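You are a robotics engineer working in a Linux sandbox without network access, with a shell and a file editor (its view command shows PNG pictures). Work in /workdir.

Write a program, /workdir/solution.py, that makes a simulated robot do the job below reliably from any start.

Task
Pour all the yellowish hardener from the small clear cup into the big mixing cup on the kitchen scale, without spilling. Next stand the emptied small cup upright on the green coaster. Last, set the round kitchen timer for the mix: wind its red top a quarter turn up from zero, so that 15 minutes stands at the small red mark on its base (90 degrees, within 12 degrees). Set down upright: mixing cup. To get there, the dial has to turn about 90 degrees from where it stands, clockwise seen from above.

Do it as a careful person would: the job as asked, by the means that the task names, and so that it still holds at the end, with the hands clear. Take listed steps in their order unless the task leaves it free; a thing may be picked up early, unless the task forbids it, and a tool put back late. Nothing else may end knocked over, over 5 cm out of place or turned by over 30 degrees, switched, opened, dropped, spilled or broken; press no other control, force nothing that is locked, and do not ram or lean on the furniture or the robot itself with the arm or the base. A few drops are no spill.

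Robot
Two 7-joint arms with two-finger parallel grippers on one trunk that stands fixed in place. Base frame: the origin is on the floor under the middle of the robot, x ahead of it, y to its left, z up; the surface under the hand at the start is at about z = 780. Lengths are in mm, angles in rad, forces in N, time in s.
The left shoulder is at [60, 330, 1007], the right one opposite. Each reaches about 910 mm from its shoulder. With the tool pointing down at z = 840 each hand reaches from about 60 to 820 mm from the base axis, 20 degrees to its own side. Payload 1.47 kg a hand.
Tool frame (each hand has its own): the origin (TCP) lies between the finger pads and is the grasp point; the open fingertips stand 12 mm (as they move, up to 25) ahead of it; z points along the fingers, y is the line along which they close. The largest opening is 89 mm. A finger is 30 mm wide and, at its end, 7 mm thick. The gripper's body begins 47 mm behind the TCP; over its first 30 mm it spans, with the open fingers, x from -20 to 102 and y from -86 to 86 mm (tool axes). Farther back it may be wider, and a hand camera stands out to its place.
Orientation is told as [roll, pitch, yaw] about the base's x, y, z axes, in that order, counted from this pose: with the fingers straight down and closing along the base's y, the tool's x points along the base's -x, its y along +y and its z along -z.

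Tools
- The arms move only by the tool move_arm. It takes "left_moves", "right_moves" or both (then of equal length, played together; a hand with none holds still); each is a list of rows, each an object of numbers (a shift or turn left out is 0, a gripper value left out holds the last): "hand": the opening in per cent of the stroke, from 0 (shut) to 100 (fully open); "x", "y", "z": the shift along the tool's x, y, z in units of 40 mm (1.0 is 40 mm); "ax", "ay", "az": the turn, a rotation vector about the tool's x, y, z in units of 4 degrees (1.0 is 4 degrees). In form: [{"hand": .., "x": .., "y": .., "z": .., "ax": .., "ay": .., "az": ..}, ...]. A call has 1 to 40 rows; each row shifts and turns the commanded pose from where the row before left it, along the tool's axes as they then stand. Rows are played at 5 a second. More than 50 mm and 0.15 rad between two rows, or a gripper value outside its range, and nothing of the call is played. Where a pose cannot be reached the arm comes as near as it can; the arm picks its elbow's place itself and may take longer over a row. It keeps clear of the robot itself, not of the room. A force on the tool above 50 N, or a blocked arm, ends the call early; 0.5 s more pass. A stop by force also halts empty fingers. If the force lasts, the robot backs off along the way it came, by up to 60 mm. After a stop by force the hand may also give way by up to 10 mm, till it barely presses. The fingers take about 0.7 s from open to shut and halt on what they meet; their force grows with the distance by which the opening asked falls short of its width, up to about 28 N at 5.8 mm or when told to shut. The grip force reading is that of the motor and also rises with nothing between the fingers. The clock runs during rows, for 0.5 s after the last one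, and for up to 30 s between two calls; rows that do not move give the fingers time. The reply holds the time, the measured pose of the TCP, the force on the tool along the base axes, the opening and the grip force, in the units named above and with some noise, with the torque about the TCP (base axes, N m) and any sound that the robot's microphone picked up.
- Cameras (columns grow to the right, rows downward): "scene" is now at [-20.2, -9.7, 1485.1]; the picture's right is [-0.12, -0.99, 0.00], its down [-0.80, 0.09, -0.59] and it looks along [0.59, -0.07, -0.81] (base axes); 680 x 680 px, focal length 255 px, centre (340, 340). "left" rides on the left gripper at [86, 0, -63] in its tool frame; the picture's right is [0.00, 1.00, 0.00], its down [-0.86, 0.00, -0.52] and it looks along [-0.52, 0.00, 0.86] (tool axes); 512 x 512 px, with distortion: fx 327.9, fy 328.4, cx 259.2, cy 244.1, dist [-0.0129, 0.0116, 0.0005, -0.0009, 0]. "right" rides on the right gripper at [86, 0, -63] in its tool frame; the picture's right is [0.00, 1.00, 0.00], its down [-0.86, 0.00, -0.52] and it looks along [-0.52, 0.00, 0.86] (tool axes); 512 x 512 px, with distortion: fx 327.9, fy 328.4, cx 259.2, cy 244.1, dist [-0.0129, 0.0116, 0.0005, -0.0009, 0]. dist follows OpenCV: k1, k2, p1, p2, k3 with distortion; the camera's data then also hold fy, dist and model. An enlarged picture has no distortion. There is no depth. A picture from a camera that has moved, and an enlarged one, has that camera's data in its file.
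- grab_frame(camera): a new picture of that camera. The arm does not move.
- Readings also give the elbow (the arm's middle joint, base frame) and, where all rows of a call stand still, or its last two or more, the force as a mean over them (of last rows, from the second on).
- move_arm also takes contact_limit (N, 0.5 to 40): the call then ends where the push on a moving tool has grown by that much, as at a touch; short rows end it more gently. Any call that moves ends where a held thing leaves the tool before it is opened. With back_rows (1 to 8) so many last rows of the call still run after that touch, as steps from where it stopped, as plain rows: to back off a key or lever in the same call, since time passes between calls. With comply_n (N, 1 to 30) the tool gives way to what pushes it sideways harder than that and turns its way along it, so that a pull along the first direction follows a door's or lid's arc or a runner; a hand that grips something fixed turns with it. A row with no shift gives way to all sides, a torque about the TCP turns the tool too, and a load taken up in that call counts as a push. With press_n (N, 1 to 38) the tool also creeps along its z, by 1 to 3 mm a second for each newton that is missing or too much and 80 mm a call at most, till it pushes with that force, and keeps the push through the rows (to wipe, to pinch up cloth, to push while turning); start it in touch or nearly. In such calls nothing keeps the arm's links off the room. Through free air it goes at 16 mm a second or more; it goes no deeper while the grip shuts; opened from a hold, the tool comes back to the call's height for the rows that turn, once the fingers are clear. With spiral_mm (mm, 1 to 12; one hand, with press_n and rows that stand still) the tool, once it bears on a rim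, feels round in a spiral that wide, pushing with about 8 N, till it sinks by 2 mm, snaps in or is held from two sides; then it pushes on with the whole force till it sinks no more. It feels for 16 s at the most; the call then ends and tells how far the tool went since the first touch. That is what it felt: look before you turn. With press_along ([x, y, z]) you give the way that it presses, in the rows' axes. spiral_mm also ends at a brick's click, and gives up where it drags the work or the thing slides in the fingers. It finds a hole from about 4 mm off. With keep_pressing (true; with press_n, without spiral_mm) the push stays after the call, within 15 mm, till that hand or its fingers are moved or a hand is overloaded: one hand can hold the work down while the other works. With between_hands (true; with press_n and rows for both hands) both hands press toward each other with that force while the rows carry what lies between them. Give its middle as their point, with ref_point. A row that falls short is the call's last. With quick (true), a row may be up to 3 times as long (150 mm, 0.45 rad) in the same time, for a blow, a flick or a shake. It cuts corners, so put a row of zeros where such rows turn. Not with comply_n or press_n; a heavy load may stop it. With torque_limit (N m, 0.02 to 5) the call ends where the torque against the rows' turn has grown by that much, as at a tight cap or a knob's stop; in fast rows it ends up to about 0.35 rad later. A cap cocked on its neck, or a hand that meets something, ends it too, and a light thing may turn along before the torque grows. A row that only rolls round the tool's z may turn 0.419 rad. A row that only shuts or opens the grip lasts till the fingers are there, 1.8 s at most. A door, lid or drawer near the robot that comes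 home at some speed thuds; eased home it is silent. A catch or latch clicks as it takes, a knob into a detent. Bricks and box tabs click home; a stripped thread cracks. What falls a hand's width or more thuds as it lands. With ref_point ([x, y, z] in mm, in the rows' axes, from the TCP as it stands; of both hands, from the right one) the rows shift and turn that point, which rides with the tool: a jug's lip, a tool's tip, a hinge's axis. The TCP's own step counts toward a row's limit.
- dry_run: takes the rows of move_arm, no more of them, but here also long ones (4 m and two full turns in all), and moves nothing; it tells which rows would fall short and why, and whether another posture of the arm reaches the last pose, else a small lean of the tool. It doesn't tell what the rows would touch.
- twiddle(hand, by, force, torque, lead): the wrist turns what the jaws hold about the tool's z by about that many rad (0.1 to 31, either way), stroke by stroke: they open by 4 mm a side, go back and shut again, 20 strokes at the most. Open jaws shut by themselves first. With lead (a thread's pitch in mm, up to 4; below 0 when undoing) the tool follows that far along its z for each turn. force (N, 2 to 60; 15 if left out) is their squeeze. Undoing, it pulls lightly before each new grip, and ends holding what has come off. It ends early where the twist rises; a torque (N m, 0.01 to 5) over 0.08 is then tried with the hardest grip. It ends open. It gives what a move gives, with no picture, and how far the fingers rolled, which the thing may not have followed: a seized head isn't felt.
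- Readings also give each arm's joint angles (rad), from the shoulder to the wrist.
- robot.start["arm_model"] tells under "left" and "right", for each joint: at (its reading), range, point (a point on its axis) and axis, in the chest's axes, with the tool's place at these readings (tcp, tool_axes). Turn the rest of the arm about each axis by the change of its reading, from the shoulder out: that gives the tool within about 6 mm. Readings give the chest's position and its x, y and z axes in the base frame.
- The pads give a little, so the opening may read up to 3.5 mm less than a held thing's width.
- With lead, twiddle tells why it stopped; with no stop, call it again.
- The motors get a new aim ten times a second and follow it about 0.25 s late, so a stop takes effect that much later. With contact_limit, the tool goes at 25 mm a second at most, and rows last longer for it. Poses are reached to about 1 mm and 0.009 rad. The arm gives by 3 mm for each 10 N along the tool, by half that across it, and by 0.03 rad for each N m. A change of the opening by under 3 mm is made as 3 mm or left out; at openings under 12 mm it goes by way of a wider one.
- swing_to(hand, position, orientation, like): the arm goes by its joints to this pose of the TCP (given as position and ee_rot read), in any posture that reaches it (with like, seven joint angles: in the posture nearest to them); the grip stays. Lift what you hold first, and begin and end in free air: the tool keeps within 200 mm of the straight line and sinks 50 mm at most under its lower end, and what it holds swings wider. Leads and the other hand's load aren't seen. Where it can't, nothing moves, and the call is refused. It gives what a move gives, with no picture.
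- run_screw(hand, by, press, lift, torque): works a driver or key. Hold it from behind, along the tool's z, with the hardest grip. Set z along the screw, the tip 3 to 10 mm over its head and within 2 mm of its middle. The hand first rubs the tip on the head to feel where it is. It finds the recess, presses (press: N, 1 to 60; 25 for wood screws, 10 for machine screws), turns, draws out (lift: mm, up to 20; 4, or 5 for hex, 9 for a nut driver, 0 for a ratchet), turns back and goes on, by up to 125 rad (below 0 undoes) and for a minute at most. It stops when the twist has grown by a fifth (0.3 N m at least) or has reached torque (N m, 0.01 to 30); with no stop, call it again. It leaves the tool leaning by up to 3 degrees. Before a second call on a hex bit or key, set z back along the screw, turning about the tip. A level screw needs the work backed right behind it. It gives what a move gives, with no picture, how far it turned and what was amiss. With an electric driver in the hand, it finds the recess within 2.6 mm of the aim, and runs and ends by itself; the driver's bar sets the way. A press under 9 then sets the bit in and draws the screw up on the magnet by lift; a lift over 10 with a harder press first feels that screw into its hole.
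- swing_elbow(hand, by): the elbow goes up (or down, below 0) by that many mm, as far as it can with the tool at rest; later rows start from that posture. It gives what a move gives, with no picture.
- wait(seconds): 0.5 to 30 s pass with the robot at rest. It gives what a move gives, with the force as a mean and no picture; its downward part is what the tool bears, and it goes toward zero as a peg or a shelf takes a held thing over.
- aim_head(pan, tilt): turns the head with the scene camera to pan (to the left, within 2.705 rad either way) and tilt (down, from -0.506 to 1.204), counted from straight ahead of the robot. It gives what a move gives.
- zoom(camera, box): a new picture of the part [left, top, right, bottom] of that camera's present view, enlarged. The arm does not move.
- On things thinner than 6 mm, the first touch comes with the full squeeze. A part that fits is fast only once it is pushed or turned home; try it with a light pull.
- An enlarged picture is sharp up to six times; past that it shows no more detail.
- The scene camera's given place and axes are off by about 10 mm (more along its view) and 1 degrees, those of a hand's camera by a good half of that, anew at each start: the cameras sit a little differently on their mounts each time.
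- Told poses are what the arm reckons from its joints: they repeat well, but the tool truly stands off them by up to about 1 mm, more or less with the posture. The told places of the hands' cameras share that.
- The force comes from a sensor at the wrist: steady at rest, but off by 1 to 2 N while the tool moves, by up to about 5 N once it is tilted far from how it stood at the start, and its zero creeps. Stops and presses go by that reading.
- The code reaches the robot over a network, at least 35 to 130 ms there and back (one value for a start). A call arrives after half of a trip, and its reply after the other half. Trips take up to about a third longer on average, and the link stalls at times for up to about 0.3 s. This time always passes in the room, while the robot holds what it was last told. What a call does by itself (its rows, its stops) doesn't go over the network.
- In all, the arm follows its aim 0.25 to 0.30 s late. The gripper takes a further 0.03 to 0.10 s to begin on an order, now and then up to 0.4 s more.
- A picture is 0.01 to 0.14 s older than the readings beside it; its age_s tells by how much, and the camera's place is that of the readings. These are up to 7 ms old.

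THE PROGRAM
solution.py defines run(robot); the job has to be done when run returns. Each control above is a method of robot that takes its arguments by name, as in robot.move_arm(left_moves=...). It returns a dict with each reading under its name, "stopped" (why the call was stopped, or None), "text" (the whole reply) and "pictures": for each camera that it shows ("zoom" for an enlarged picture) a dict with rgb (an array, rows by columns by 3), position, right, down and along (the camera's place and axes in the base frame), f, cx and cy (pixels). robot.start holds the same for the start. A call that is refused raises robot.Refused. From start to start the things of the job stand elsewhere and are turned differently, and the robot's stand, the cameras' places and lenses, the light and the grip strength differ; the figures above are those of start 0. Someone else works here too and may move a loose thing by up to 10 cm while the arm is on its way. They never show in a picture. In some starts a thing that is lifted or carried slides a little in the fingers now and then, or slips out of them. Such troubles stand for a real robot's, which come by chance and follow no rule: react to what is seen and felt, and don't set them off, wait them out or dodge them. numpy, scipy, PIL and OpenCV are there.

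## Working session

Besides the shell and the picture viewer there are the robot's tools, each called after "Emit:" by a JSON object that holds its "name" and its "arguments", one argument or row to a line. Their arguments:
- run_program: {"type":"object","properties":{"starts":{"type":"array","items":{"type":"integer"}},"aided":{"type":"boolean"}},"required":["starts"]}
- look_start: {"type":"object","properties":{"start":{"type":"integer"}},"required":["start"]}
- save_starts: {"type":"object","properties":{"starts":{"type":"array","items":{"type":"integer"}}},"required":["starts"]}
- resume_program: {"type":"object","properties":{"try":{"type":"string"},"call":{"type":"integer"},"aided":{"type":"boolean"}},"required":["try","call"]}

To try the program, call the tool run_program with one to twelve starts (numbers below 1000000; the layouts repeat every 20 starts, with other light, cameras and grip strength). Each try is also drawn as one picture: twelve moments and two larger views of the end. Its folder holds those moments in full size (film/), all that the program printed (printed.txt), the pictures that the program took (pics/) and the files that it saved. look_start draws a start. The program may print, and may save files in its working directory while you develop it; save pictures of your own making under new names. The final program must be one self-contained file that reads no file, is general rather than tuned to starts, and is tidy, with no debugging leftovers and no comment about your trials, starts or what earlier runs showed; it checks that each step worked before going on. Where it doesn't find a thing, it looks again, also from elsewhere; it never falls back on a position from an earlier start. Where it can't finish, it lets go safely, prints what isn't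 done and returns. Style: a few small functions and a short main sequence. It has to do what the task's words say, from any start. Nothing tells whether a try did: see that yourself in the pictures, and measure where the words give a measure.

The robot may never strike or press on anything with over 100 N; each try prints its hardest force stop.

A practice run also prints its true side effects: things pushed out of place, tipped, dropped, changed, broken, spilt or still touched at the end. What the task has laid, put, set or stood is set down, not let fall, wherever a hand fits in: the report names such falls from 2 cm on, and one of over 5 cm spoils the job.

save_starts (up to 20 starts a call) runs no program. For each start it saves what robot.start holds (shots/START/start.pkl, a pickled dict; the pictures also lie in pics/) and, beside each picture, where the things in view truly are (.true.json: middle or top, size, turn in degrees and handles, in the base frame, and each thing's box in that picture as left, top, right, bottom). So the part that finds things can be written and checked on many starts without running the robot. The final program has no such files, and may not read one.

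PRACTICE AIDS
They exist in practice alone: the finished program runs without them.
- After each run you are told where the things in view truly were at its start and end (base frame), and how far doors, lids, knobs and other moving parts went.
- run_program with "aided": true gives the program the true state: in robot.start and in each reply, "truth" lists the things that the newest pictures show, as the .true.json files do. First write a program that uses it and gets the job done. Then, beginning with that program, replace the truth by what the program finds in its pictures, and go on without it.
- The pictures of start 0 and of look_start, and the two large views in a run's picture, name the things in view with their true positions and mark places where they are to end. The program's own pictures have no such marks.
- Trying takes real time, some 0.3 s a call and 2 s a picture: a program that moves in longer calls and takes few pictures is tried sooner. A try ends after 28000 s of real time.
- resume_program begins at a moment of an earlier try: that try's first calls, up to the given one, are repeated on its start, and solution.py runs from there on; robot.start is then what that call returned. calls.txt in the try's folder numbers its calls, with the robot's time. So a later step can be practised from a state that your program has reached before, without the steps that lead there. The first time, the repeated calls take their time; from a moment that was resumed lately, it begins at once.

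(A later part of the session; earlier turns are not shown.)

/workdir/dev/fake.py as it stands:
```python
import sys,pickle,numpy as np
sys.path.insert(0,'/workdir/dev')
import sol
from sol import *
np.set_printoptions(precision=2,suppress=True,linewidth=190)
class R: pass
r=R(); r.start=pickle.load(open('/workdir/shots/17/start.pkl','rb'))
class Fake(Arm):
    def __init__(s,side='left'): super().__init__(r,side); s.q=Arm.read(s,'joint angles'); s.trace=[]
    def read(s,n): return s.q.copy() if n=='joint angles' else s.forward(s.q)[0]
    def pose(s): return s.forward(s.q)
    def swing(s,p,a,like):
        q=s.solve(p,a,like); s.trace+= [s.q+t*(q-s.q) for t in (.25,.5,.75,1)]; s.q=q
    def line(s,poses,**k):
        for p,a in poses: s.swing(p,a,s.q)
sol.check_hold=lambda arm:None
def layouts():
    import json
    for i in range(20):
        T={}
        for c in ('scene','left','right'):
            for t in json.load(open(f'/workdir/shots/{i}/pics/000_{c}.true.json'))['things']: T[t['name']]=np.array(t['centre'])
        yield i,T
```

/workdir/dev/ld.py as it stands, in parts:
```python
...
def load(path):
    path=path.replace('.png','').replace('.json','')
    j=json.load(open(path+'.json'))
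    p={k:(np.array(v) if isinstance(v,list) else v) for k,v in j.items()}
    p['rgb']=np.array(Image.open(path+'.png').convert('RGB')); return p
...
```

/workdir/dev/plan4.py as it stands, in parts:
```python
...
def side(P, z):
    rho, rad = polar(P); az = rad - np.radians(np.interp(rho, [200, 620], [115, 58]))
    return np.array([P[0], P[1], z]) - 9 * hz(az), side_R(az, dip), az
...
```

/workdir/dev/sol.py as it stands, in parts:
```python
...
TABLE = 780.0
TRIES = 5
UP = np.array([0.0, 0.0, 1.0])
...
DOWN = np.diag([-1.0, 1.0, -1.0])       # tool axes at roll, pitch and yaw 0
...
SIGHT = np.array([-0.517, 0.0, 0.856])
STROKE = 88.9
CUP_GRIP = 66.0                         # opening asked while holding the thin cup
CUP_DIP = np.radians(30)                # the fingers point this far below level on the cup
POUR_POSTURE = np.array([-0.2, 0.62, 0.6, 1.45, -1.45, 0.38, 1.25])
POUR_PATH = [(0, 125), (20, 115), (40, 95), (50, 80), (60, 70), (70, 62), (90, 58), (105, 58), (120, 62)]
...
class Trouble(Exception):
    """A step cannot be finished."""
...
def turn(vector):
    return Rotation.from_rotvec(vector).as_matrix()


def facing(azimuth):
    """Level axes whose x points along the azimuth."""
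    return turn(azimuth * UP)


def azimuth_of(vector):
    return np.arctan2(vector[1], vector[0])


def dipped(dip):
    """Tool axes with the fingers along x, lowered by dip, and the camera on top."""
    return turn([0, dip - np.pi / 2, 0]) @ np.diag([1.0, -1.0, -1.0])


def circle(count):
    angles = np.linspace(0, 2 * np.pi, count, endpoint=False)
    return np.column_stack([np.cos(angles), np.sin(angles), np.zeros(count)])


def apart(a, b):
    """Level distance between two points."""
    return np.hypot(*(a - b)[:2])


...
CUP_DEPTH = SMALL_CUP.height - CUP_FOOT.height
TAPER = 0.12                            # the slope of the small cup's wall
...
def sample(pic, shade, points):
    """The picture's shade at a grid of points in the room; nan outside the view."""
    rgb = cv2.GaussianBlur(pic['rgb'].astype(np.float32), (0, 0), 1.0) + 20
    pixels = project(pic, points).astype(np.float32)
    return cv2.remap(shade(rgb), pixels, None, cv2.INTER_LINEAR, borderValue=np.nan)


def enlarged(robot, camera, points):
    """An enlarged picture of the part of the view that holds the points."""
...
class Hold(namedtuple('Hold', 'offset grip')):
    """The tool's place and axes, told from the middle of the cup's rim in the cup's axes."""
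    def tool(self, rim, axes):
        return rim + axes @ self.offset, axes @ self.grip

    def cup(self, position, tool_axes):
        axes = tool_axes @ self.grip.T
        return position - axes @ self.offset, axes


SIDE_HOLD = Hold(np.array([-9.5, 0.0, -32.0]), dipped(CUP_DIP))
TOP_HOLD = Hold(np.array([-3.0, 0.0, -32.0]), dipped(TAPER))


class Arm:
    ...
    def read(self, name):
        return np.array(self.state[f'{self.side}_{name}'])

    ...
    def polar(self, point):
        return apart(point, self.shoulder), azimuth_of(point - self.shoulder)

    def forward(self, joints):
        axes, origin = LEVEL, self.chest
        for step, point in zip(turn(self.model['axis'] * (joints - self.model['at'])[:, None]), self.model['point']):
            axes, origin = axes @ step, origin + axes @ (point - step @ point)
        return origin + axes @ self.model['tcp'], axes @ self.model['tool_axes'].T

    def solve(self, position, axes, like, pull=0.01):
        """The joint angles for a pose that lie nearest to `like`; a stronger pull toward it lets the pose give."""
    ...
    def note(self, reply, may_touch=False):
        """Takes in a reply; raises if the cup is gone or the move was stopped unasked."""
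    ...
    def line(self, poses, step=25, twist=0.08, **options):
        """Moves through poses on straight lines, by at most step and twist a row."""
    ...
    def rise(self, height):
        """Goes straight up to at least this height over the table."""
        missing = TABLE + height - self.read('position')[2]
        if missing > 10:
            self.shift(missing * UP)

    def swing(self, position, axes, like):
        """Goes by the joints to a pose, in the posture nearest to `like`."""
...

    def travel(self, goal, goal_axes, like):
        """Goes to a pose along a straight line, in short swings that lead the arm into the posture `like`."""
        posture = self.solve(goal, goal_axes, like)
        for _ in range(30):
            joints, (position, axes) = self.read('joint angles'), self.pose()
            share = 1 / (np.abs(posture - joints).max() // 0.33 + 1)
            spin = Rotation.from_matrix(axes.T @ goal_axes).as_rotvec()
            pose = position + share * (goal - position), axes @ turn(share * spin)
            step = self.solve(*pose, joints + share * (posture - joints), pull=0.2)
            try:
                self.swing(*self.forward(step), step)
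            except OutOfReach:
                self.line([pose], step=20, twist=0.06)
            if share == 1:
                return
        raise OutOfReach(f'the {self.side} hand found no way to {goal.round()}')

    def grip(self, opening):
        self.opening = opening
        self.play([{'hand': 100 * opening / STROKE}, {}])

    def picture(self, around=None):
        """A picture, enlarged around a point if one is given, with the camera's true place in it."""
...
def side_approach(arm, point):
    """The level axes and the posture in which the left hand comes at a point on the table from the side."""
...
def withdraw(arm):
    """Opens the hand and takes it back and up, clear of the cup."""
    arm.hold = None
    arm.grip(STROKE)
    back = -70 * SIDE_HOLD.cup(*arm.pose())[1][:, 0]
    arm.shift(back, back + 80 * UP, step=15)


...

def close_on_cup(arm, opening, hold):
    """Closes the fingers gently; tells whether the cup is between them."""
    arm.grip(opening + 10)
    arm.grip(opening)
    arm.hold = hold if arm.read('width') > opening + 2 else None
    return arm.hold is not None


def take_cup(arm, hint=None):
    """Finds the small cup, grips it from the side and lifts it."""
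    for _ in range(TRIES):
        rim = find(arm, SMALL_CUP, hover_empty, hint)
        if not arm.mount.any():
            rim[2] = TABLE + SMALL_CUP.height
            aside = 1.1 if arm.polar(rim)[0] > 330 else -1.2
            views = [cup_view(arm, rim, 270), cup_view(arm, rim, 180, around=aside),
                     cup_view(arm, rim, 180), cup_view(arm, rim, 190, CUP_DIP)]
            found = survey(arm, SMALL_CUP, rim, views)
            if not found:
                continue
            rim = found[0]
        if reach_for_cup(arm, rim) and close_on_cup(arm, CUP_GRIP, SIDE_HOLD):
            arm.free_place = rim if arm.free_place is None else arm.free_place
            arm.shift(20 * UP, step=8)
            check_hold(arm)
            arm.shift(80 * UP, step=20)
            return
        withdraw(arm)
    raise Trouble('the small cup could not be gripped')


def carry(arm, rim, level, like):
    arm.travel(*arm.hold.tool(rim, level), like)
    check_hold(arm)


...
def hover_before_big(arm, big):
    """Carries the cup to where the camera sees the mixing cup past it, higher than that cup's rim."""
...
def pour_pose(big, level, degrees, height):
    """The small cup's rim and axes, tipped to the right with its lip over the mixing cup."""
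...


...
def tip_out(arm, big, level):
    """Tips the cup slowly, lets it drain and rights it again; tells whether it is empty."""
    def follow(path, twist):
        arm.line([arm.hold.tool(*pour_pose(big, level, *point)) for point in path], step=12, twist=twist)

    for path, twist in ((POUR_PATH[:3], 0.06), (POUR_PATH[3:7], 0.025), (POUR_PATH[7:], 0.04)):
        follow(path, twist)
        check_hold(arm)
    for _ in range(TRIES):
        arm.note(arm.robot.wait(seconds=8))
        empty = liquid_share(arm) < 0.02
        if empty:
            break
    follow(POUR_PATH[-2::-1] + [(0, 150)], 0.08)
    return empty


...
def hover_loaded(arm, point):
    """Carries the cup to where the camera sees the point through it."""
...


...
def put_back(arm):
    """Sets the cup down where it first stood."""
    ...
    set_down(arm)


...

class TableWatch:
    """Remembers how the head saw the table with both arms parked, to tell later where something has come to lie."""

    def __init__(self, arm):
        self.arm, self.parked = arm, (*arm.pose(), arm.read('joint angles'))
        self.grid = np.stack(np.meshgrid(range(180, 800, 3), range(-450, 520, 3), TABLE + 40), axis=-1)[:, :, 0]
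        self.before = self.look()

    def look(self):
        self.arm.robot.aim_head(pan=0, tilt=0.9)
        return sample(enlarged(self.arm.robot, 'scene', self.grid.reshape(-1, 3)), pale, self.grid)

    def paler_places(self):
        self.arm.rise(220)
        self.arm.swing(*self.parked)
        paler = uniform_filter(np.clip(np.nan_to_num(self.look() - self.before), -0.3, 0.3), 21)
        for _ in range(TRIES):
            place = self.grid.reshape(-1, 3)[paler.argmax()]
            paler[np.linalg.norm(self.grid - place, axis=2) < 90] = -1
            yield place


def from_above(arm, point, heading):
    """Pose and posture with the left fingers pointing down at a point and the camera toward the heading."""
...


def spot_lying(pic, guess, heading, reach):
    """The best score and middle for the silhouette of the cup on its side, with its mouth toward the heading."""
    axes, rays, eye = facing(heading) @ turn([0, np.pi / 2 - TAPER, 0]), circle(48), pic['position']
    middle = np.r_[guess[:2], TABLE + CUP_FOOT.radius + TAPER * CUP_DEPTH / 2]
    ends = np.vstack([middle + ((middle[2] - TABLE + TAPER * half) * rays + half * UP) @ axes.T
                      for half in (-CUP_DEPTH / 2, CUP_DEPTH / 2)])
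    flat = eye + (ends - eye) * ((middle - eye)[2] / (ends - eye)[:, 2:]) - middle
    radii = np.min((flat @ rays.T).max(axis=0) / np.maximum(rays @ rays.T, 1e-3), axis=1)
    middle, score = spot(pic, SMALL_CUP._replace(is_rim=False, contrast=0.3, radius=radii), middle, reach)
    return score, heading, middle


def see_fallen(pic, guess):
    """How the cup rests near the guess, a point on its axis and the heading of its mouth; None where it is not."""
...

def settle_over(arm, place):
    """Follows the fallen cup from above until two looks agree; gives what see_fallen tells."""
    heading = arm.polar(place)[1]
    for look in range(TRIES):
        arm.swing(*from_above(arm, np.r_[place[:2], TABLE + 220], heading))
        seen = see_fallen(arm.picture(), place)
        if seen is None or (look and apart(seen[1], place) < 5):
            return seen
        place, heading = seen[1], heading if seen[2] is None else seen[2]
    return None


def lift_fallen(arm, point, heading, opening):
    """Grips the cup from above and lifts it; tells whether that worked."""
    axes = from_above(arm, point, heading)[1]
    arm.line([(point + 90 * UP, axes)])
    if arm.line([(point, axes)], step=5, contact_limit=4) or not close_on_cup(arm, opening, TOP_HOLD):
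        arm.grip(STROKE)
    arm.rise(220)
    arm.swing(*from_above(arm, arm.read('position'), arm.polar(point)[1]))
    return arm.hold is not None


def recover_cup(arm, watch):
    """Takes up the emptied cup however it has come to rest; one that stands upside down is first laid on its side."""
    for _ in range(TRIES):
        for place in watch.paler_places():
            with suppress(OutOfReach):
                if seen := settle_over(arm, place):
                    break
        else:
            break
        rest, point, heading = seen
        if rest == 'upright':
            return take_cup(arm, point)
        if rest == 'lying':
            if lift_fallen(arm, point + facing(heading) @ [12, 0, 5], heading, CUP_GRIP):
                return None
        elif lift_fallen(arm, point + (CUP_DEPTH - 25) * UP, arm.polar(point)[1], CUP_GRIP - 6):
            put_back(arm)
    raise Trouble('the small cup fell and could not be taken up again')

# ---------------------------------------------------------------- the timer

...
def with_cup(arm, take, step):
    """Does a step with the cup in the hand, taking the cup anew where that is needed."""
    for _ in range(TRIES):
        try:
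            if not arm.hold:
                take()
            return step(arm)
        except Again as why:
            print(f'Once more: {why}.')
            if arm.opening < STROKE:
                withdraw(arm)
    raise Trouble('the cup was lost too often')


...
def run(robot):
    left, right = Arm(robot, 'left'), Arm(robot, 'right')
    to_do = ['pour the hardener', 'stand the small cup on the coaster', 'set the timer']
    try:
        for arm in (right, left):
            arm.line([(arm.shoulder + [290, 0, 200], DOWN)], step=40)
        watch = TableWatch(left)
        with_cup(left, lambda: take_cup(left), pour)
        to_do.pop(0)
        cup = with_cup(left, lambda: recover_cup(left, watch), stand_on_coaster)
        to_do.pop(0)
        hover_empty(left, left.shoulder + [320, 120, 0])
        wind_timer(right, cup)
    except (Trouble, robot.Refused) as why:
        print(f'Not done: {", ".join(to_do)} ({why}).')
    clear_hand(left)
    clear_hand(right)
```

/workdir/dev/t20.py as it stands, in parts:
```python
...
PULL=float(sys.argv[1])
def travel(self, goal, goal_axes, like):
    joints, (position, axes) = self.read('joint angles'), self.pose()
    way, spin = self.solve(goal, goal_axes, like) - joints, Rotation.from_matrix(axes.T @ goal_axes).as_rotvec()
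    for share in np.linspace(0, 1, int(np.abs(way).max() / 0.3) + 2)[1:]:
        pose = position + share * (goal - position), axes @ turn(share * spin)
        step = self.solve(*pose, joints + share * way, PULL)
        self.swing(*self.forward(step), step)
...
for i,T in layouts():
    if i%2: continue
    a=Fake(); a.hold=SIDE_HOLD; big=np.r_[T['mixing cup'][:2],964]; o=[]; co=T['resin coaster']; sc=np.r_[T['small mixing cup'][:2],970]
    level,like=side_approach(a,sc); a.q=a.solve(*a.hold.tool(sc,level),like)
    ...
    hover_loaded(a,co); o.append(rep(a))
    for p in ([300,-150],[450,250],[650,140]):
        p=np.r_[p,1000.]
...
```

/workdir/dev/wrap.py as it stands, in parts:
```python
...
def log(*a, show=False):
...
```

```bash
cd /workdir/dev && python3 - <<'E'
s=open('t20.py').read()
s=s.replace("step = self.solve(*pose, joints + share * way, PULL)","step = joints + share * way").replace("if i%2: continue","pass").replace("for p in ([300,-150],[450,250],[650,140]):","for p in ([300,-150],[450,250],[650,140],[250,300]):")
open('t22.py','w').write(s)
E
python3 t22.py 0.2; grep -h '"fill\|level\|ml' ../shots/*/pics/000_scene.true.json | head -3; python3 -c "
import json
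for i in range(20):
    for t in json.load(open(f'/workdir/shots/{i}/pics/000_scene.true.json'))['things']:
        if 'small' in t['name'] or 'hard' in t['name']: print(i,t); break
" | head -3
```

```text
0 n3 t7 z940 d0.24 | n4 t4 z1048 d0.25 c47 | n4 t4 z1047 d0.25 c47 | n2 t4 z947 d0.30 | n8 t57 z939 d0.29 | n8 t57 z940 d0.29 | n9 t57 z939 d0.28 | n9 t57 z943 d0.29
1 n3 t5 z941 d0.21 | n4 t4 z1049 d0.25 c49 | n4 t4 z1047 d0.25 c49 | n2 t1 z947 d0.26 | n8 t57 z946 d0.26 | n7 t57 z947 d0.29 | n8 t57 z946 d0.28 | n8 t57 z947 d0.29
2 n4 t11 z930 d0.27 | n4 t4 z1048 d0.25 c47 | n4 t4 z1047 d0.25 c47 | n3 t6 z947 d0.26 | n9 t57 z932 d0.27 | n9 t57 z934 d0.27 | n9 t57 z931 d0.29 | n10 t58 z937 d0.27
3 n2 t4 z944 d0.27 | n4 t4 z1051 d0.25 c57 | n4 t4 z1047 d0.25 c57 | n4 t9 z945 d0.26 | n9 t57 z919 d0.29 | n9 t57 z922 d0.28 | n10 t57 z916 d0.27 | n10 t57 z927 d0.28
4 n2 t2 z950 d0.21 | n4 t5 z1051 d0.26 c60 | n4 t5 z1047 d0.26 c61 | n2 t4 z947 d0.29 | n8 t57 z940 d0.29 | n8 t57 z941 d0.28 | n9 t57 z940 d0.27 | n9 t58 z944 d0.29
5 n2 t4 z945 d0.26 | n4 t4 z1049 d0.25 c49 | n4 t4 z1047 d0.25 c49 | n4 t9 z945 d0.28 | n9 t57 z913 d0.29 | n9 t57 z917 d0.28 | n10 t57 z909 d0.28 | n10 t57 z922 d0.29
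6 n4 t9 z937 d0.23 | n4 t4 z1048 d0.25 c47 | n4 t4 z1047 d0.25 c47 | n3 t5 z947 d0.23 | n9 t57 z935 d0.27 | n8 t57 z936 d0.30 | n9 t57 z934 d0.28 | n9 t57 z940 d0.30
7 n4 t10 z934 d0.26 | n4 t4 z1048 d0.25 c47 | n4 t4 z1047 d0.25 c47 | n3 t3 z947 d0.21 | n8 t57 z942 d0.28 | n8 t57 z943 d0.28 | n9 t58 z942 d0.27 | n9 t58 z946 d0.28
8 n2 t4 z945 d0.26 | n4 t4 z1051 d0.25 c57 | n4 t4 z1047 d0.25 c57 | n2 t3 z947 d0.28 | n8 t57 z941 d0.29 | n8 t57 z942 d0.28 | n9 t57 z941 d0.27 | n9 t58 z945 d0.28
9 n3 t7 z938 d0.24 | n4 t5 z1051 d0.26 c60 | n4 t5 z1047 d0.26 c61 | n2 t4 z947 d0.28 | n8 t57 z941 d0.29 | n8 t57 z941 d0.28 | n9 t57 z941 d0.27 | n9 t58 z944 d0.28
10 n2 t4 z945 d0.26 | n4 t4 z1049 d0.25 c49 | n4 t4 z1047 d0.25 c49 | n3 t6 z947 d0.27 | n9 t57 z930 d0.28 | n9 t57 z933 d0.27 | n9 t57 z929 d0.29 | n10 t58 z936 d0.27
11 n4 t9 z936 d0.24 | n4 t4 z1048 d0.25 c47 | n4 t4 z1047 d0.25 c47 | n2 t4 z947 d0.30 | n8 t57 z939 d0.29 | n8 t57 z940 d0.29 | n9 t57 z939 d0.28 | n9 t57 z943 d0.29
12 n2 t1 z952 d0.24 | n4 t4 z1051 d0.25 c57 | n4 t4 z1047 d0.25 c57 | n3 t4 z947 d0.21 | n8 t57 z939 d0.29 | n8 t57 z940 d0.29 | n9 t57 z939 d0.28 | n9 t57 z943 d0.29
13 n3 t6 z939 d0.24 | n4 t4 z1051 d0.25 c57 | n4 t4 z1047 d0.25 c57 | n2 t3 z947 d0.23 | n8 t57 z943 d0.28 | n8 t57 z944 d0.27 | n8 t57 z943 d0.30 | n9 t58 z947 d0.28
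14 n3 t7 z938 d0.27 | n4 t4 z1048 d0.25 c47 | n4 t4 z1047 d0.25 c47 | n2 t2 z947 d0.27 | n8 t57 z945 d0.27 | n7 t57 z946 d0.30 | n8 t57 z945 d0.29 | n9 t58 z947 d0.27
15 n4 t9 z936 d0.23 | n4 t4 z1048 d0.25 c47 | n4 t4 z1047 d0.25 c47 | n2 t3 z947 d0.26 | n8 t57 z942 d0.29 | n8 t57 z942 d0.28 | n9 t58 z942 d0.27 | n9 t58 z945 d0.28
16 n3 t7 z939 d0.25 | n4 t4 z1048 d0.25 c47 | n4 t4 z1047 d0.25 c47 | n2 t4 z947 d0.28 | n8 t57 z941 d0.29 | n8 t57 z942 d0.28 | n9 t57 z941 d0.27 | n9 t58 z944 d0.28
17 n3 t7 z939 d0.26 | n4 t4 z1049 d0.25 c49 | n4 t4 z1047 d0.25 c49 | n2 t4 z947 d0.28 | n8 t57 z940 d0.29 | n8 t57 z941 d0.28 | n9 t57 z940 d0.27 | n9 t58 z944 d0.29
18 n3 t7 z940 d0.24 | n4 t4 z1048 d0.25 c47 | n4 t4 z1047 d0.25 c47 | n4 t7 z947 d0.23 | n9 t57 z924 d0.28 | n9 t57 z927 d0.28 | n9 t57 z922 d0.30 | n10 t57 z931 d0.28
19 n3 t6 z939 d0.24 | n4 t4 z1049 d0.25 c49 | n4 t4 z1047 d0.25 c49 | n2 t1 z947 d0.28 | n7 t57 z946 d0.30 | n7 t57 z947 d0.29 | n8 t57 z946 d0.28 | n8 t58 z947 d0.29
0 {'name': 'small mixing cup', 'centre': [294.0, 117.0, 825.0], 'size': [80.0, 78.0, 90.0], 'yaw': -168.0, 'tilt': 0, 'foot_top_z': [780.0, 870.0], 'box': [258, 373, 293, 412]}
1 {'name': 'small mixing cup', 'centre': [387.0, 174.0, 825.0], 'size': [80.0, 78.0, 90.0], 'yaw': 49.0, 'tilt': 0, 'foot_top_z': [780.0, 870.0], 'box': [207, 415, 246, 458]}
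2 {'name': 'small mixing cup', 'centre': [224.0, 263.0, 825.0], 'size': [80.0, 78.0, 90.0], 'yaw': -83.0, 'tilt': 0, 'foot_top_z': [780.0, 870.0], 'box': [274, 397, 318, 447]}
```

```bash
cd /workdir/dev && cp sol.py sol_v2.py && python3 - <<'E'
s=open('sol.py').read()
def rep(a,b,cnt=1):
    global s
    assert s.count(a)==cnt,(a,s.count(a))
    s=s.replace(a,b)
def between(a,b,new):
    global s
    i=s.index(a); j=s.index(b,i); s=s[:i]+new+s[j:]

between("    def travel(self","    def grip(self",'''    def travel(self, goal, goal_axes, like, straight=False):
        """Goes to a pose in short swings that lead the arm into the posture `like`, if asked on a straight line."""
        joints, (position, axes) = self.read('joint angles'), self.pose()
        way, spin = self.solve(goal, goal_axes, like) - joints, Rotation.from_matrix(axes.T @ goal_axes).as_rotvec()
        for share in np.linspace(0, 1, int(np.abs(way).max() / 0.3) + 2)[1:]:
            pose, plain = (position + share * (goal - position), axes @ turn(share * spin)), joints + share * way
            for step in (self.solve(*pose, plain, pull=0.5), plain) if straight else (plain,):
                with suppress(OutOfReach):
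                    self.swing(*self.forward(step), step)
                    break
            else:
                self.line([self.forward(plain)], step=20, twist=0.06)

''')
rep("TOP_HOLD = Hold(np.array([-3.0, 0.0, -32.0]), dipped(TAPER))\n","")
rep("arm.travel(*arm.hold.tool(rim, level), like)","arm.travel(*arm.hold.tool(rim, level), like, straight=True)")
rep("def close_on_cup(arm, opening, hold):","def close_on_cup(arm, opening):")
rep("arm.hold = hold if arm.read","arm.hold = SIDE_HOLD if arm.read")
rep("close_on_cup(arm, CUP_GRIP, SIDE_HOLD)","close_on_cup(arm, CUP_GRIP)")
rep("""    follow(POUR_PATH[-2::-1] + [(0, 150)], 0.08)
    return empty
""","""    try:
        follow(POUR_PATH[-2:0:-1] + [(0, 180)], 0.08)
    except Again:
        if not empty:
            raise
    return empty
""")
between("class TableWatch:","def spot_lying",'''def from_above(arm, point, heading, dip=np.pi / 2):
    """Pose and posture with the left fingers pointing down at a point and the camera toward the heading."""
    radial = arm.polar(point)[1]
    roll = azimuth_of(facing(heading - radial)[:, 0])
    return point, facing(heading) @ dipped(dip), np.array([-radial, 0.2, 0, 2.2, 0, 1.0, roll])


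def view_table(arm):
    """Takes the left hand out of the head's view and gives how pale the table shows, place by place."""
    arm.rise(220)
    arm.travel(*from_above(arm, arm.shoulder + PARKED, 0))
    arm.robot.aim_head(pan=0, tilt=0.9)
    return sample(enlarged(arm.robot, 'scene', TABLE_GRID.reshape(-1, 3)), pale, TABLE_GRID)


def paler_places(arm, before):
    """The places on the table that show paler than before, the clearest first."""
    paler, places = uniform_filter(np.clip(np.nan_to_num(view_table(arm) - before), -0.3, 0.3), 21), []
    for _ in range(TRIES):
        places.append(TABLE_GRID.reshape(-1, 3)[paler.argmax()])
        paler[np.linalg.norm(TABLE_GRID - places[-1], axis=2) < 90] = -1
    return places


''')
between("def settle_over","# ---------------------------------------------------------------- the timer",'''def settle_over(arm, place):
    """Follows the fallen cup from above until two looks agree; gives what see_fallen tells."""
    heading = arm.polar(place)[1]
    with suppress(OutOfReach):
        for look in range(TRIES):
            arm.swing(*from_above(arm, np.r_[place[:2], TABLE + 220], heading))
            seen = see_fallen(arm.picture(), place)
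            if seen is None or (look and apart(seen[1], place) < 5):
                return seen
            place, heading = seen[1], heading if seen[2] is None else seen[2]
    return None


def grip_from_above(arm, point, heading, opening):
    """Grips and lifts the cup, with the fingers leaning so that they sit on a lying cup as on a standing one."""
    _, axes, like = from_above(arm, point, heading, CUP_DIP + np.pi / 2 - TAPER)
    arm.swing(point - 110 * axes[:, 2], axes, like)
    if arm.line([(point, axes)], step=5, contact_limit=4) or not close_on_cup(arm, opening):
        arm.grip(STROKE)
    arm.rise(220)


def turn_sideways(arm):
    """Brings the arm, high over the table, from its posture for work from above into that for work from the side."""
    point = arm.shoulder + [340, -130, 100]
    level, like = side_approach(arm, point)
    arm.swing(*from_above(arm, point, 0))
    arm.travel(point, level @ SIDE_HOLD.grip, like)


def recover_cup(arm, table):
    """Takes up the emptied cup however it has come to rest; one that stands upside down is first laid on its side."""
    known = []
    for _ in range(TRIES):
        places = known + paler_places(arm, table) + [arm.free_place]
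        seen = next(filter(None, (settle_over(arm, place) for place in places)), None)
        if seen is None:
            break
        rest, point, heading = seen
        known = [point]
        if rest == 'lying':
            grip_from_above(arm, point + facing(heading) @ [12, 0, 10], heading, CUP_GRIP)
        elif rest == 'upside down':
            grip_from_above(arm, point + (CUP_DEPTH - 22) * UP, arm.polar(point)[1], CUP_GRIP - 8)
        turn_sideways(arm)
        if rest == 'upright':
            take_cup(arm, point)
        elif rest == 'upside down' and arm.hold:
            put_back(arm)
            known = [arm.free_place]
        if arm.hold:
            return
    raise Trouble('the small cup fell and could not be taken up again')


''')
rep("""            if not arm.hold:
                take()
            return step(arm)
        except Again as why:
            print(f'Once more: {why}.')
            if arm.opening < STROKE:
                withdraw(arm)
""","""            if not arm.hold:
                arm.grip(STROKE)
                take()
            return step(arm)
        except Again as why:
            print(f'Once more: {why}.')
""")
rep("""        for arm in (right, left):
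            arm.line([(arm.shoulder + [290, 0, 200], DOWN)], step=40)
        watch = TableWatch(left)
""","""        right.line([(right.shoulder + PARKED, DOWN)], step=40)
        table = view_table(left)
""")
rep("recover_cup(left, watch)","recover_cup(left, table)")
rep("STROKE = 88.9\n","""PARKED = np.array([290.0, 0.0, 200.0])  # from its shoulder, where a hand is out of the way
TABLE_GRID = np.stack(np.meshgrid(range(180, 800, 3), range(-450, 520, 3), TABLE + 40), axis=-1)[:, :, 0]
STROKE = 88.9
""")
open('sol.py','w').write(s)
E
cat > t23.py <<'E'
from fake import *
def rep(a,big):
    c=[a.hold.cup(*a.forward(q)) for q in a.trace]; n=len(a.trace)//4; P=np.array([a.forward(q)[0] for q in a.trace]); a.trace=[]
    s='n%d t%.0f z%.0f x%.0f'%(n,max(np.degrees(np.arccos(min(1,x[1][2,2]))) for x in c),P[:,2].min(),P[:,0].max())
    s+=' c%.0f'%min([x[0][2]-90-964 for x in c if apart(x[0],big)<135]+[99])
    return s
class RB:
    def aim_head(s,**k): pass
sol.sample=lambda *a:0; sol.enlarged=lambda *a:0
for i,T in layouts():
    if i%2==0: continue
    a=Fake(); a.robot=RB(); a.hold=SIDE_HOLD; big=np.r_[T['mixing cup'][:2],964]; o=[]; co=T['resin coaster']; sc=np.r_[T['small mixing cup'][:2],970]
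    pp=a.solve(*a.hold.tool(*pour_pose(big,facing(a.polar(big)[1]+0.26),0,180)),POUR_POSTURE)
    a.q=pp; hover_loaded(a,co); o.append(rep(a,big))
    view_table(a); o.append(rep(a,big))
    a.q=pp; view_table(a); o.append(rep(a,big))
    hover_before_big(a,big) if 0 else None
    a.q=a.solve(*from_above(a,np.array([650,140,1000.]),2)); turn_sideways(a); o.append(rep(a,big))
    hover_loaded(a,co); o.append(rep(a,big))
    print(i,' | '.join(o))
E
python3 t23.py
```

```text
1 n5 t2 z947 x780 c16 | n11 t60 z961 x671 c99 | n5 t60 z1119 x788 c97 | n11 t60 z1048 x647 c99 | n3 t1 z947 x420 c99
3 n7 t4 z947 x829 c37 | n13 t60 z961 x634 c99 | n5 t60 z1120 x829 c98 | n11 t60 z1048 x647 c99 | n3 t1 z947 x395 c99
5 n6 t4 z947 x781 c26 | n13 t60 z961 x647 c99 | n5 t60 z1119 x788 c97 | n11 t60 z1048 x647 c99 | n3 t1 z947 x390 c99
7 n5 t3 z947 x774 c30 | n11 t60 z961 x650 c99 | n5 t60 z1120 x784 c98 | n11 t60 z1048 x647 c99 | n3 t1 z947 x395 c99
9 n6 t4 z947 x829 c31 | n11 t60 z961 x660 c99 | n5 t60 z1120 x832 c98 | n11 t60 z1048 x647 c99 | n2 t1 z947 x397 c99
11 n5 t3 z947 x777 c20 | n12 t60 z961 x664 c99 | n5 t60 z1120 x784 c98 | n11 t60 z1048 x647 c99 | n2 t0 z947 x397 c99
13 n5 t3 z947 x825 c31 | n11 t60 z961 x664 c99 | n5 t60 z1120 x829 c98 | n11 t60 z1048 x647 c99 | n3 t1 z947 x400 c99
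15 n5 t2 z947 x778 c22 | n11 t60 z961 x670 c99 | n5 t60 z1120 x784 c98 | n11 t60 z1048 x647 c99 | n2 t1 z947 x405 c99
17 n5 t3 z947 x777 c29 | n12 t60 z961 x653 c99 | n5 t60 z1119 x788 c97 | n11 t60 z1048 x647 c99 | n3 t0 z947 x394 c99
19 n5 t2 z947 x779 c25 | n11 t60 z961 x662 c99 | n5 t60 z1119 x788 c97 | n11 t60 z1048 x647 c99 | n3 t1 z947 x404 c99
```

```bash
cd /workdir/dev && cat > t24.py <<'E'
from fake import *
for H in (150,180,200):
  o=[]
  for i,T in layouts():
    a=Fake(); a.hold=SIDE_HOLD; big=np.r_[T['mixing cup'][:2],964]; co=T['resin coaster']
    a.q=a.solve(*a.hold.tool(*pour_pose(big,facing(a.polar(big)[1]+0.26),0,H)),POUR_POSTURE)
    hover_loaded(a,co); tr=np.array(a.trace); tr=np.concatenate([np.linspace(p,q,5) for p,q in zip(tr,tr[1:])])
    d=1e9
    for q in tr:
        rim,ax=a.hold.cup(*a.forward(q)); foot=rim+(30*circle(24)-90*UP)@ax.T
        r=np.maximum(np.hypot(*(foot-big)[:,:2].T)-76,0); h=np.maximum(foot[:,2]-964,0)
        d=min(d,np.hypot(r,h).min())
    o.append(int(d))
  print(H,o)
E
python3 t24.py
```

```text
150 [15, 9, 13, 22, 15, 18, 13, 18, 18, 16, 14, 12, 14, 15, 8, 9, 11, 15, 15, 13]
180 [32, 24, 28, 38, 32, 34, 29, 35, 36, 32, 29, 27, 30, 33, 22, 23, 26, 32, 30, 30]
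200 [43, 33, 36, 47, 42, 44, 38, 46, 46, 43, 38, 37, 40, 43, 31, 31, 35, 43, 39, 40]
```

```bash
cd /workdir/dev && sed -i 's/\[(0, 180)\], 0.08/[(0, 200)], 0.08/' sol.py && cat > drop.py <<'E'

# ======== dev only: drop the emptied cup once ========
_loaded = hover_loaded
def hover_loaded(arm, point):
    _loaded(arm, point)
    if ST.get('dropped'): return
    ST['dropped'] = True
    rng = np.random.default_rng(int(time.time() * 1000) % 2**31)
    rim = np.array([rng.uniform(330, 560), rng.uniform(60, 220), 1000.])
    level, like = side_approach(arm, rim)
    arm.travel(*arm.hold.tool(rim, level), like)
    tip = rng.choice([0.7, 1.3, -1.3, -2.7]) if FLIP is None else FLIP
    p, a = arm.pose()
    arm.line([(p - (60 * UP if tip < -2 else 0), a @ turn([0, 0, tip]) if abs(tip) > 1.2 else a @ turn([0, -tip, 0]))])
    log('DROP', rim, tip, show=True)
    arm.robot.move_arm(left_moves=[{'hand': 100}, {}, {}, {}])
    arm.hold, h = None, arm.hold
    arm.note(arm.robot.wait(seconds=0.5))
    arm.line([(p, a)]); arm.grip(66); arm.hold = h
    arm.note(arm.state)
FLIP = None
def wind_timer(arm, cup): pass
E
cat sol.py wrap.py drop.py > ../solution.py; python3 -m pyflakes sol.py 2>/dev/null
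```

```text
(no output)
```

Emit:
{"name": "run_program", "arguments": {
  "starts": [0,2,5,9],
  "aided": true
}}

```text
start 0: the program ran to its end; ended at 182 s after 147 calls; force stops 0; side effects: none; picture: runs/019_start0/film.png
truly, at the start (base frame, mm): small mixing cup middle [294.0, 117.0, 825.0], turned -168.0 degrees; mixing cup middle [799.0, 135.0, 882.0], turned 75.0 degrees; resin coaster middle [267.0, -35.0, 784.0], turned 167.0 degrees; dial middle [261.0, -160.0, 828.0], turned to 0.0 degrees (shut 0.0, open 355.0)
truly, at the end (base frame, mm): small mixing cup middle [267.0, -35.0, 834.0], turned 98.0 degrees; mixing cup middle [799.0, 135.0, 882.0], turned 75.0 degrees; resin coaster middle [267.0, -35.0, 784.0], turned 167.0 degrees; dial middle [261.0, -160.0, 828.0], turned to 0.0 degrees (shut 0.0, open 355.0); masking tape middle [640.0, 530.0, 796.0], turned -90.0 degrees; funnel middle [650.0, 390.0, 846.0], turned 110.0 degrees
truly, parts that move: dial turns from 0 (shut) to 355 (open) degrees: 0 at the start, 0 to 0 on the way, 0 at the end; power key slides from 0 (shut) to 2 (open) mm: -0 at the start, -0 to -0 on the way, -0 at the end; tare key slides from 0 (shut) to 2 (open) mm: -0 at the start, -0 to -0 on the way, -0 at the end
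 80 100.1 DROP [471.2, 156.5, 1000.0] 1.3
 81 101.7 TEXT ['heard: thud']
Once more: the cup slipped out of the fingers.
101 124.9 SEE small cup 70 None score 0.07 err None 0.1s
101 124.9 SEE small cup 70 None score 0.01 err None 0.1s
101 124.9 FALLEN [216.0, 120.0, 820.0] None None None 0.54 true [483.0, 169.0, 825.0] 0
103 128.3 FALLEN [522.0, 171.0, 820.0] upright [484.4, 169.0, 867.5] None 0.00 true [483.0, 169.0, 825.0] 0
105 129.7 FALLEN [484.4, 169.0, 867.5] upright [484.1, 169.3, 868.0] None 0.00 true [483.0, 169.0, 825.0] 0
slides 0

start 2: the program ran to its end; ended at 187 s after 136 calls; force stops 0; side effects: none; picture: runs/019_start2/film.png
truly, at the start (base frame, mm): small mixing cup middle [224.0, 263.0, 825.0], turned -83.0 degrees; mixing cup middle [799.0, 135.0, 882.0], turned 75.0 degrees; resin coaster middle [331.0, 113.0, 784.0], turned 107.0 degrees; dial middle [427.0, -5.0, 828.0], turned to 0.0 degrees (shut 0.0, open 355.0); kitchen timer middle [427.0, -5.0, 797.0], turned 96.0 degrees
truly, at the end (base frame, mm): small mixing cup middle [332.0, 115.0, 834.0], turned 72.0 degrees; mixing cup middle [799.0, 135.0, 882.0], turned 75.0 degrees; resin coaster middle [331.0, 113.0, 784.0], turned 107.0 degrees; dial middle [427.0, -5.0, 828.0], turned to 0.0 degrees (shut 0.0, open 355.0); masking tape middle [640.0, 530.0, 796.0], turned -90.0 degrees; funnel middle [650.0, 390.0, 846.0], turned 110.0 degrees
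truly, parts that move: dial turns from 0 (shut) to 355 (open) degrees: 0 at the start, 0 to 0 on the way, 0 at the end; power key slides from 0 (shut) to 2 (open) mm: -0 at the start, -0 to -0 on the way, -0 at the end; tare key slides from 0 (shut) to 2 (open) mm: -0 at the start, -0 to -0 on the way, -0 at the end
 80 107.9 DROP [338.9, 183.6, 1000.0] 1.3
 81 109.6 TEXT ['heard: thud']
Once more: the cup slipped out of the fingers.
102 136.1 SEE small cup 70 None score 0.12 err None 0.1s
102 136.1 SEE small cup 70 None score 0.14 err None 0.1s
102 136.1 FALLEN [441.0, 222.0, 820.0] lying [431.0, 245.0, 815.3] 40 0.96 true [434.0, 245.0, 815.0] 85
104 139.0 SEE small cup 70 None score 0.27 err None 0.1s
104 139.0 SEE small cup 70 None score 0.15 err None 0.0s
slides 0

start 5: the program ran to its end; ended at 271 s after 209 calls; force stops 0; side effects: cup small tipped; cup small is still touched; cup small was dropped, not set down; picture: runs/019_start5/film.png
truly, at the start (base frame, mm): small mixing cup middle [423.0, 158.0, 825.0], turned -161.0 degrees; mixing cup middle [799.0, 85.0, 882.0], turned 75.0 degrees; resin coaster middle [234.0, 184.0, 784.0], turned 180.0 degrees; dial middle [283.0, -405.0, 828.0], turned to 0.0 degrees (shut 0.0, open 355.0)
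truly, at the end (base frame, mm): small mixing cup middle [92.0, -211.0, 775.0], turned 145.0 degrees; mixing cup middle [799.0, 85.0, 882.0], turned 75.0 degrees; resin coaster middle [234.0, 184.0, 784.0], turned 180.0 degrees; dial middle [283.0, -405.0, 828.0], turned to 0.0 degrees (shut 0.0, open 355.0); funnel middle [650.0, 341.0, 846.0], turned 110.0 degrees; power key middle [719.0, 104.0, 801.0], slid to -0.0 (shut 0.0, open 2.0); tare key middle [736.0, 26.0, 801.0], slid to -0.0 (shut 0.0, open 2.0); kitchen timer middle [283.0, -405.0, 797.0], turned 50.0 degrees; kitchen scale middle [792.0, 79.0, 792.0], turned -78.0 degrees; masking tape middle [640.0, 480.0, 796.0], turned -90.0 degrees; glove box middle [597.0, -206.0, 812.0], turned -98.0 degrees
truly, parts that move: dial turns from 0 (shut) to 355 (open) degrees: 0 at the start, 0 to 0 on the way, 0 at the end; power key slides from 0 (shut) to 2 (open) mm: -0 at the start, -0 to -0 on the way, -0 at the end; tare key slides from 0 (shut) to 2 (open) mm: -0 at the start, -0 to -0 on the way, -0 at the end
 73  90.6 STOP stopped (left hand): the held thing left the tool; the commanded pose is now the measured one
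Once more: the cup slipped out of the fingers.
 74  92.0 TEXT ['heard: thud']
 91 108.2 SEE small cup 70 None score 0.13 err None 0.1s
 91 108.2 SEE small cup 70 None score 0.09 err None 0.1s
 91 108.2 FALLEN [333.0, 171.0, 820.0] None None None 0.34 true [513.0, 289.0, 817.0] 82
 93 110.7 SEE small cup 70 None score 0.29 err None 0.0s
 93 110.7 SEE small cup 70 None score 0.17 err None 0.0s
Once more: the cup slipped out of the fingers.
Once more: the cup slipped out of the fingers.
Once more: the cup slipped out of the fingers.
Not done: stand the small cup on the coaster, set the timer (the small cup fell and could not be taken up again).
slides 1

start 9: the program ran to its end; ended at 174 s after 139 calls; force stops 0; side effects: none; picture: runs/019_start9/film.png
truly, at the start (base frame, mm): small mixing cup middle [313.0, 132.0, 825.0], turned -83.0 degrees; mixing cup middle [849.0, 85.0, 882.0], turned 75.0 degrees; resin coaster middle [311.0, -31.0, 784.0], turned -14.0 degrees; dial middle [487.0, -282.0, 828.0], turned to 0.0 degrees (shut 0.0, open 355.0)
truly, at the end (base frame, mm): small mixing cup middle [312.0, -30.0, 834.0], turned 149.0 degrees; mixing cup middle [849.0, 85.0, 882.0], turned 75.0 degrees; resin coaster middle [311.0, -31.0, 784.0], turned -14.0 degrees; dial middle [487.0, -282.0, 828.0], turned to 0.0 degrees (shut 0.0, open 355.0); masking tape middle [690.0, 480.0, 796.0], turned -90.0 degrees; kitchen timer middle [487.0, -282.0, 797.0], turned 18.0 degrees; funnel middle [700.0, 340.0, 846.0], turned 110.0 degrees
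truly, parts that move: dial turns from 0 (shut) to 355 (open) degrees: 0 at the start, 0 to 0 on the way, 0 at the end; power key slides from 0 (shut) to 2 (open) mm: -0 at the start, -0 to -0 on the way, -0 at the end; tare key slides from 0 (shut) to 2 (open) mm: -0 at the start, -0 to -0 on the way, -0 at the end
 80  97.7 DROP [429.8, 89.6, 1000.0] 1.3
Once more: the cup slipped out of the fingers.
101 122.0 SEE small cup 70 None score 0.07 err None 0.1s
101 122.0 SEE small cup 70 None score 0.03 err None 0.0s
101 122.0 FALLEN [273.0, 132.0, 820.0] None None None 0.46 true [486.0, 23.0, 815.0] 85
103 124.9 SEE small cup 70 None score 0.16 err None 0.1s
103 124.9 SEE small cup 70 None score 0.12 err None 0.0s
103 124.9 FALLEN [567.0, 6.0, 820.0] lying [518.0, -20.0, 815.3] -3 0.58 true [486.0, 23.0, 815.0] 85
slides 0
```

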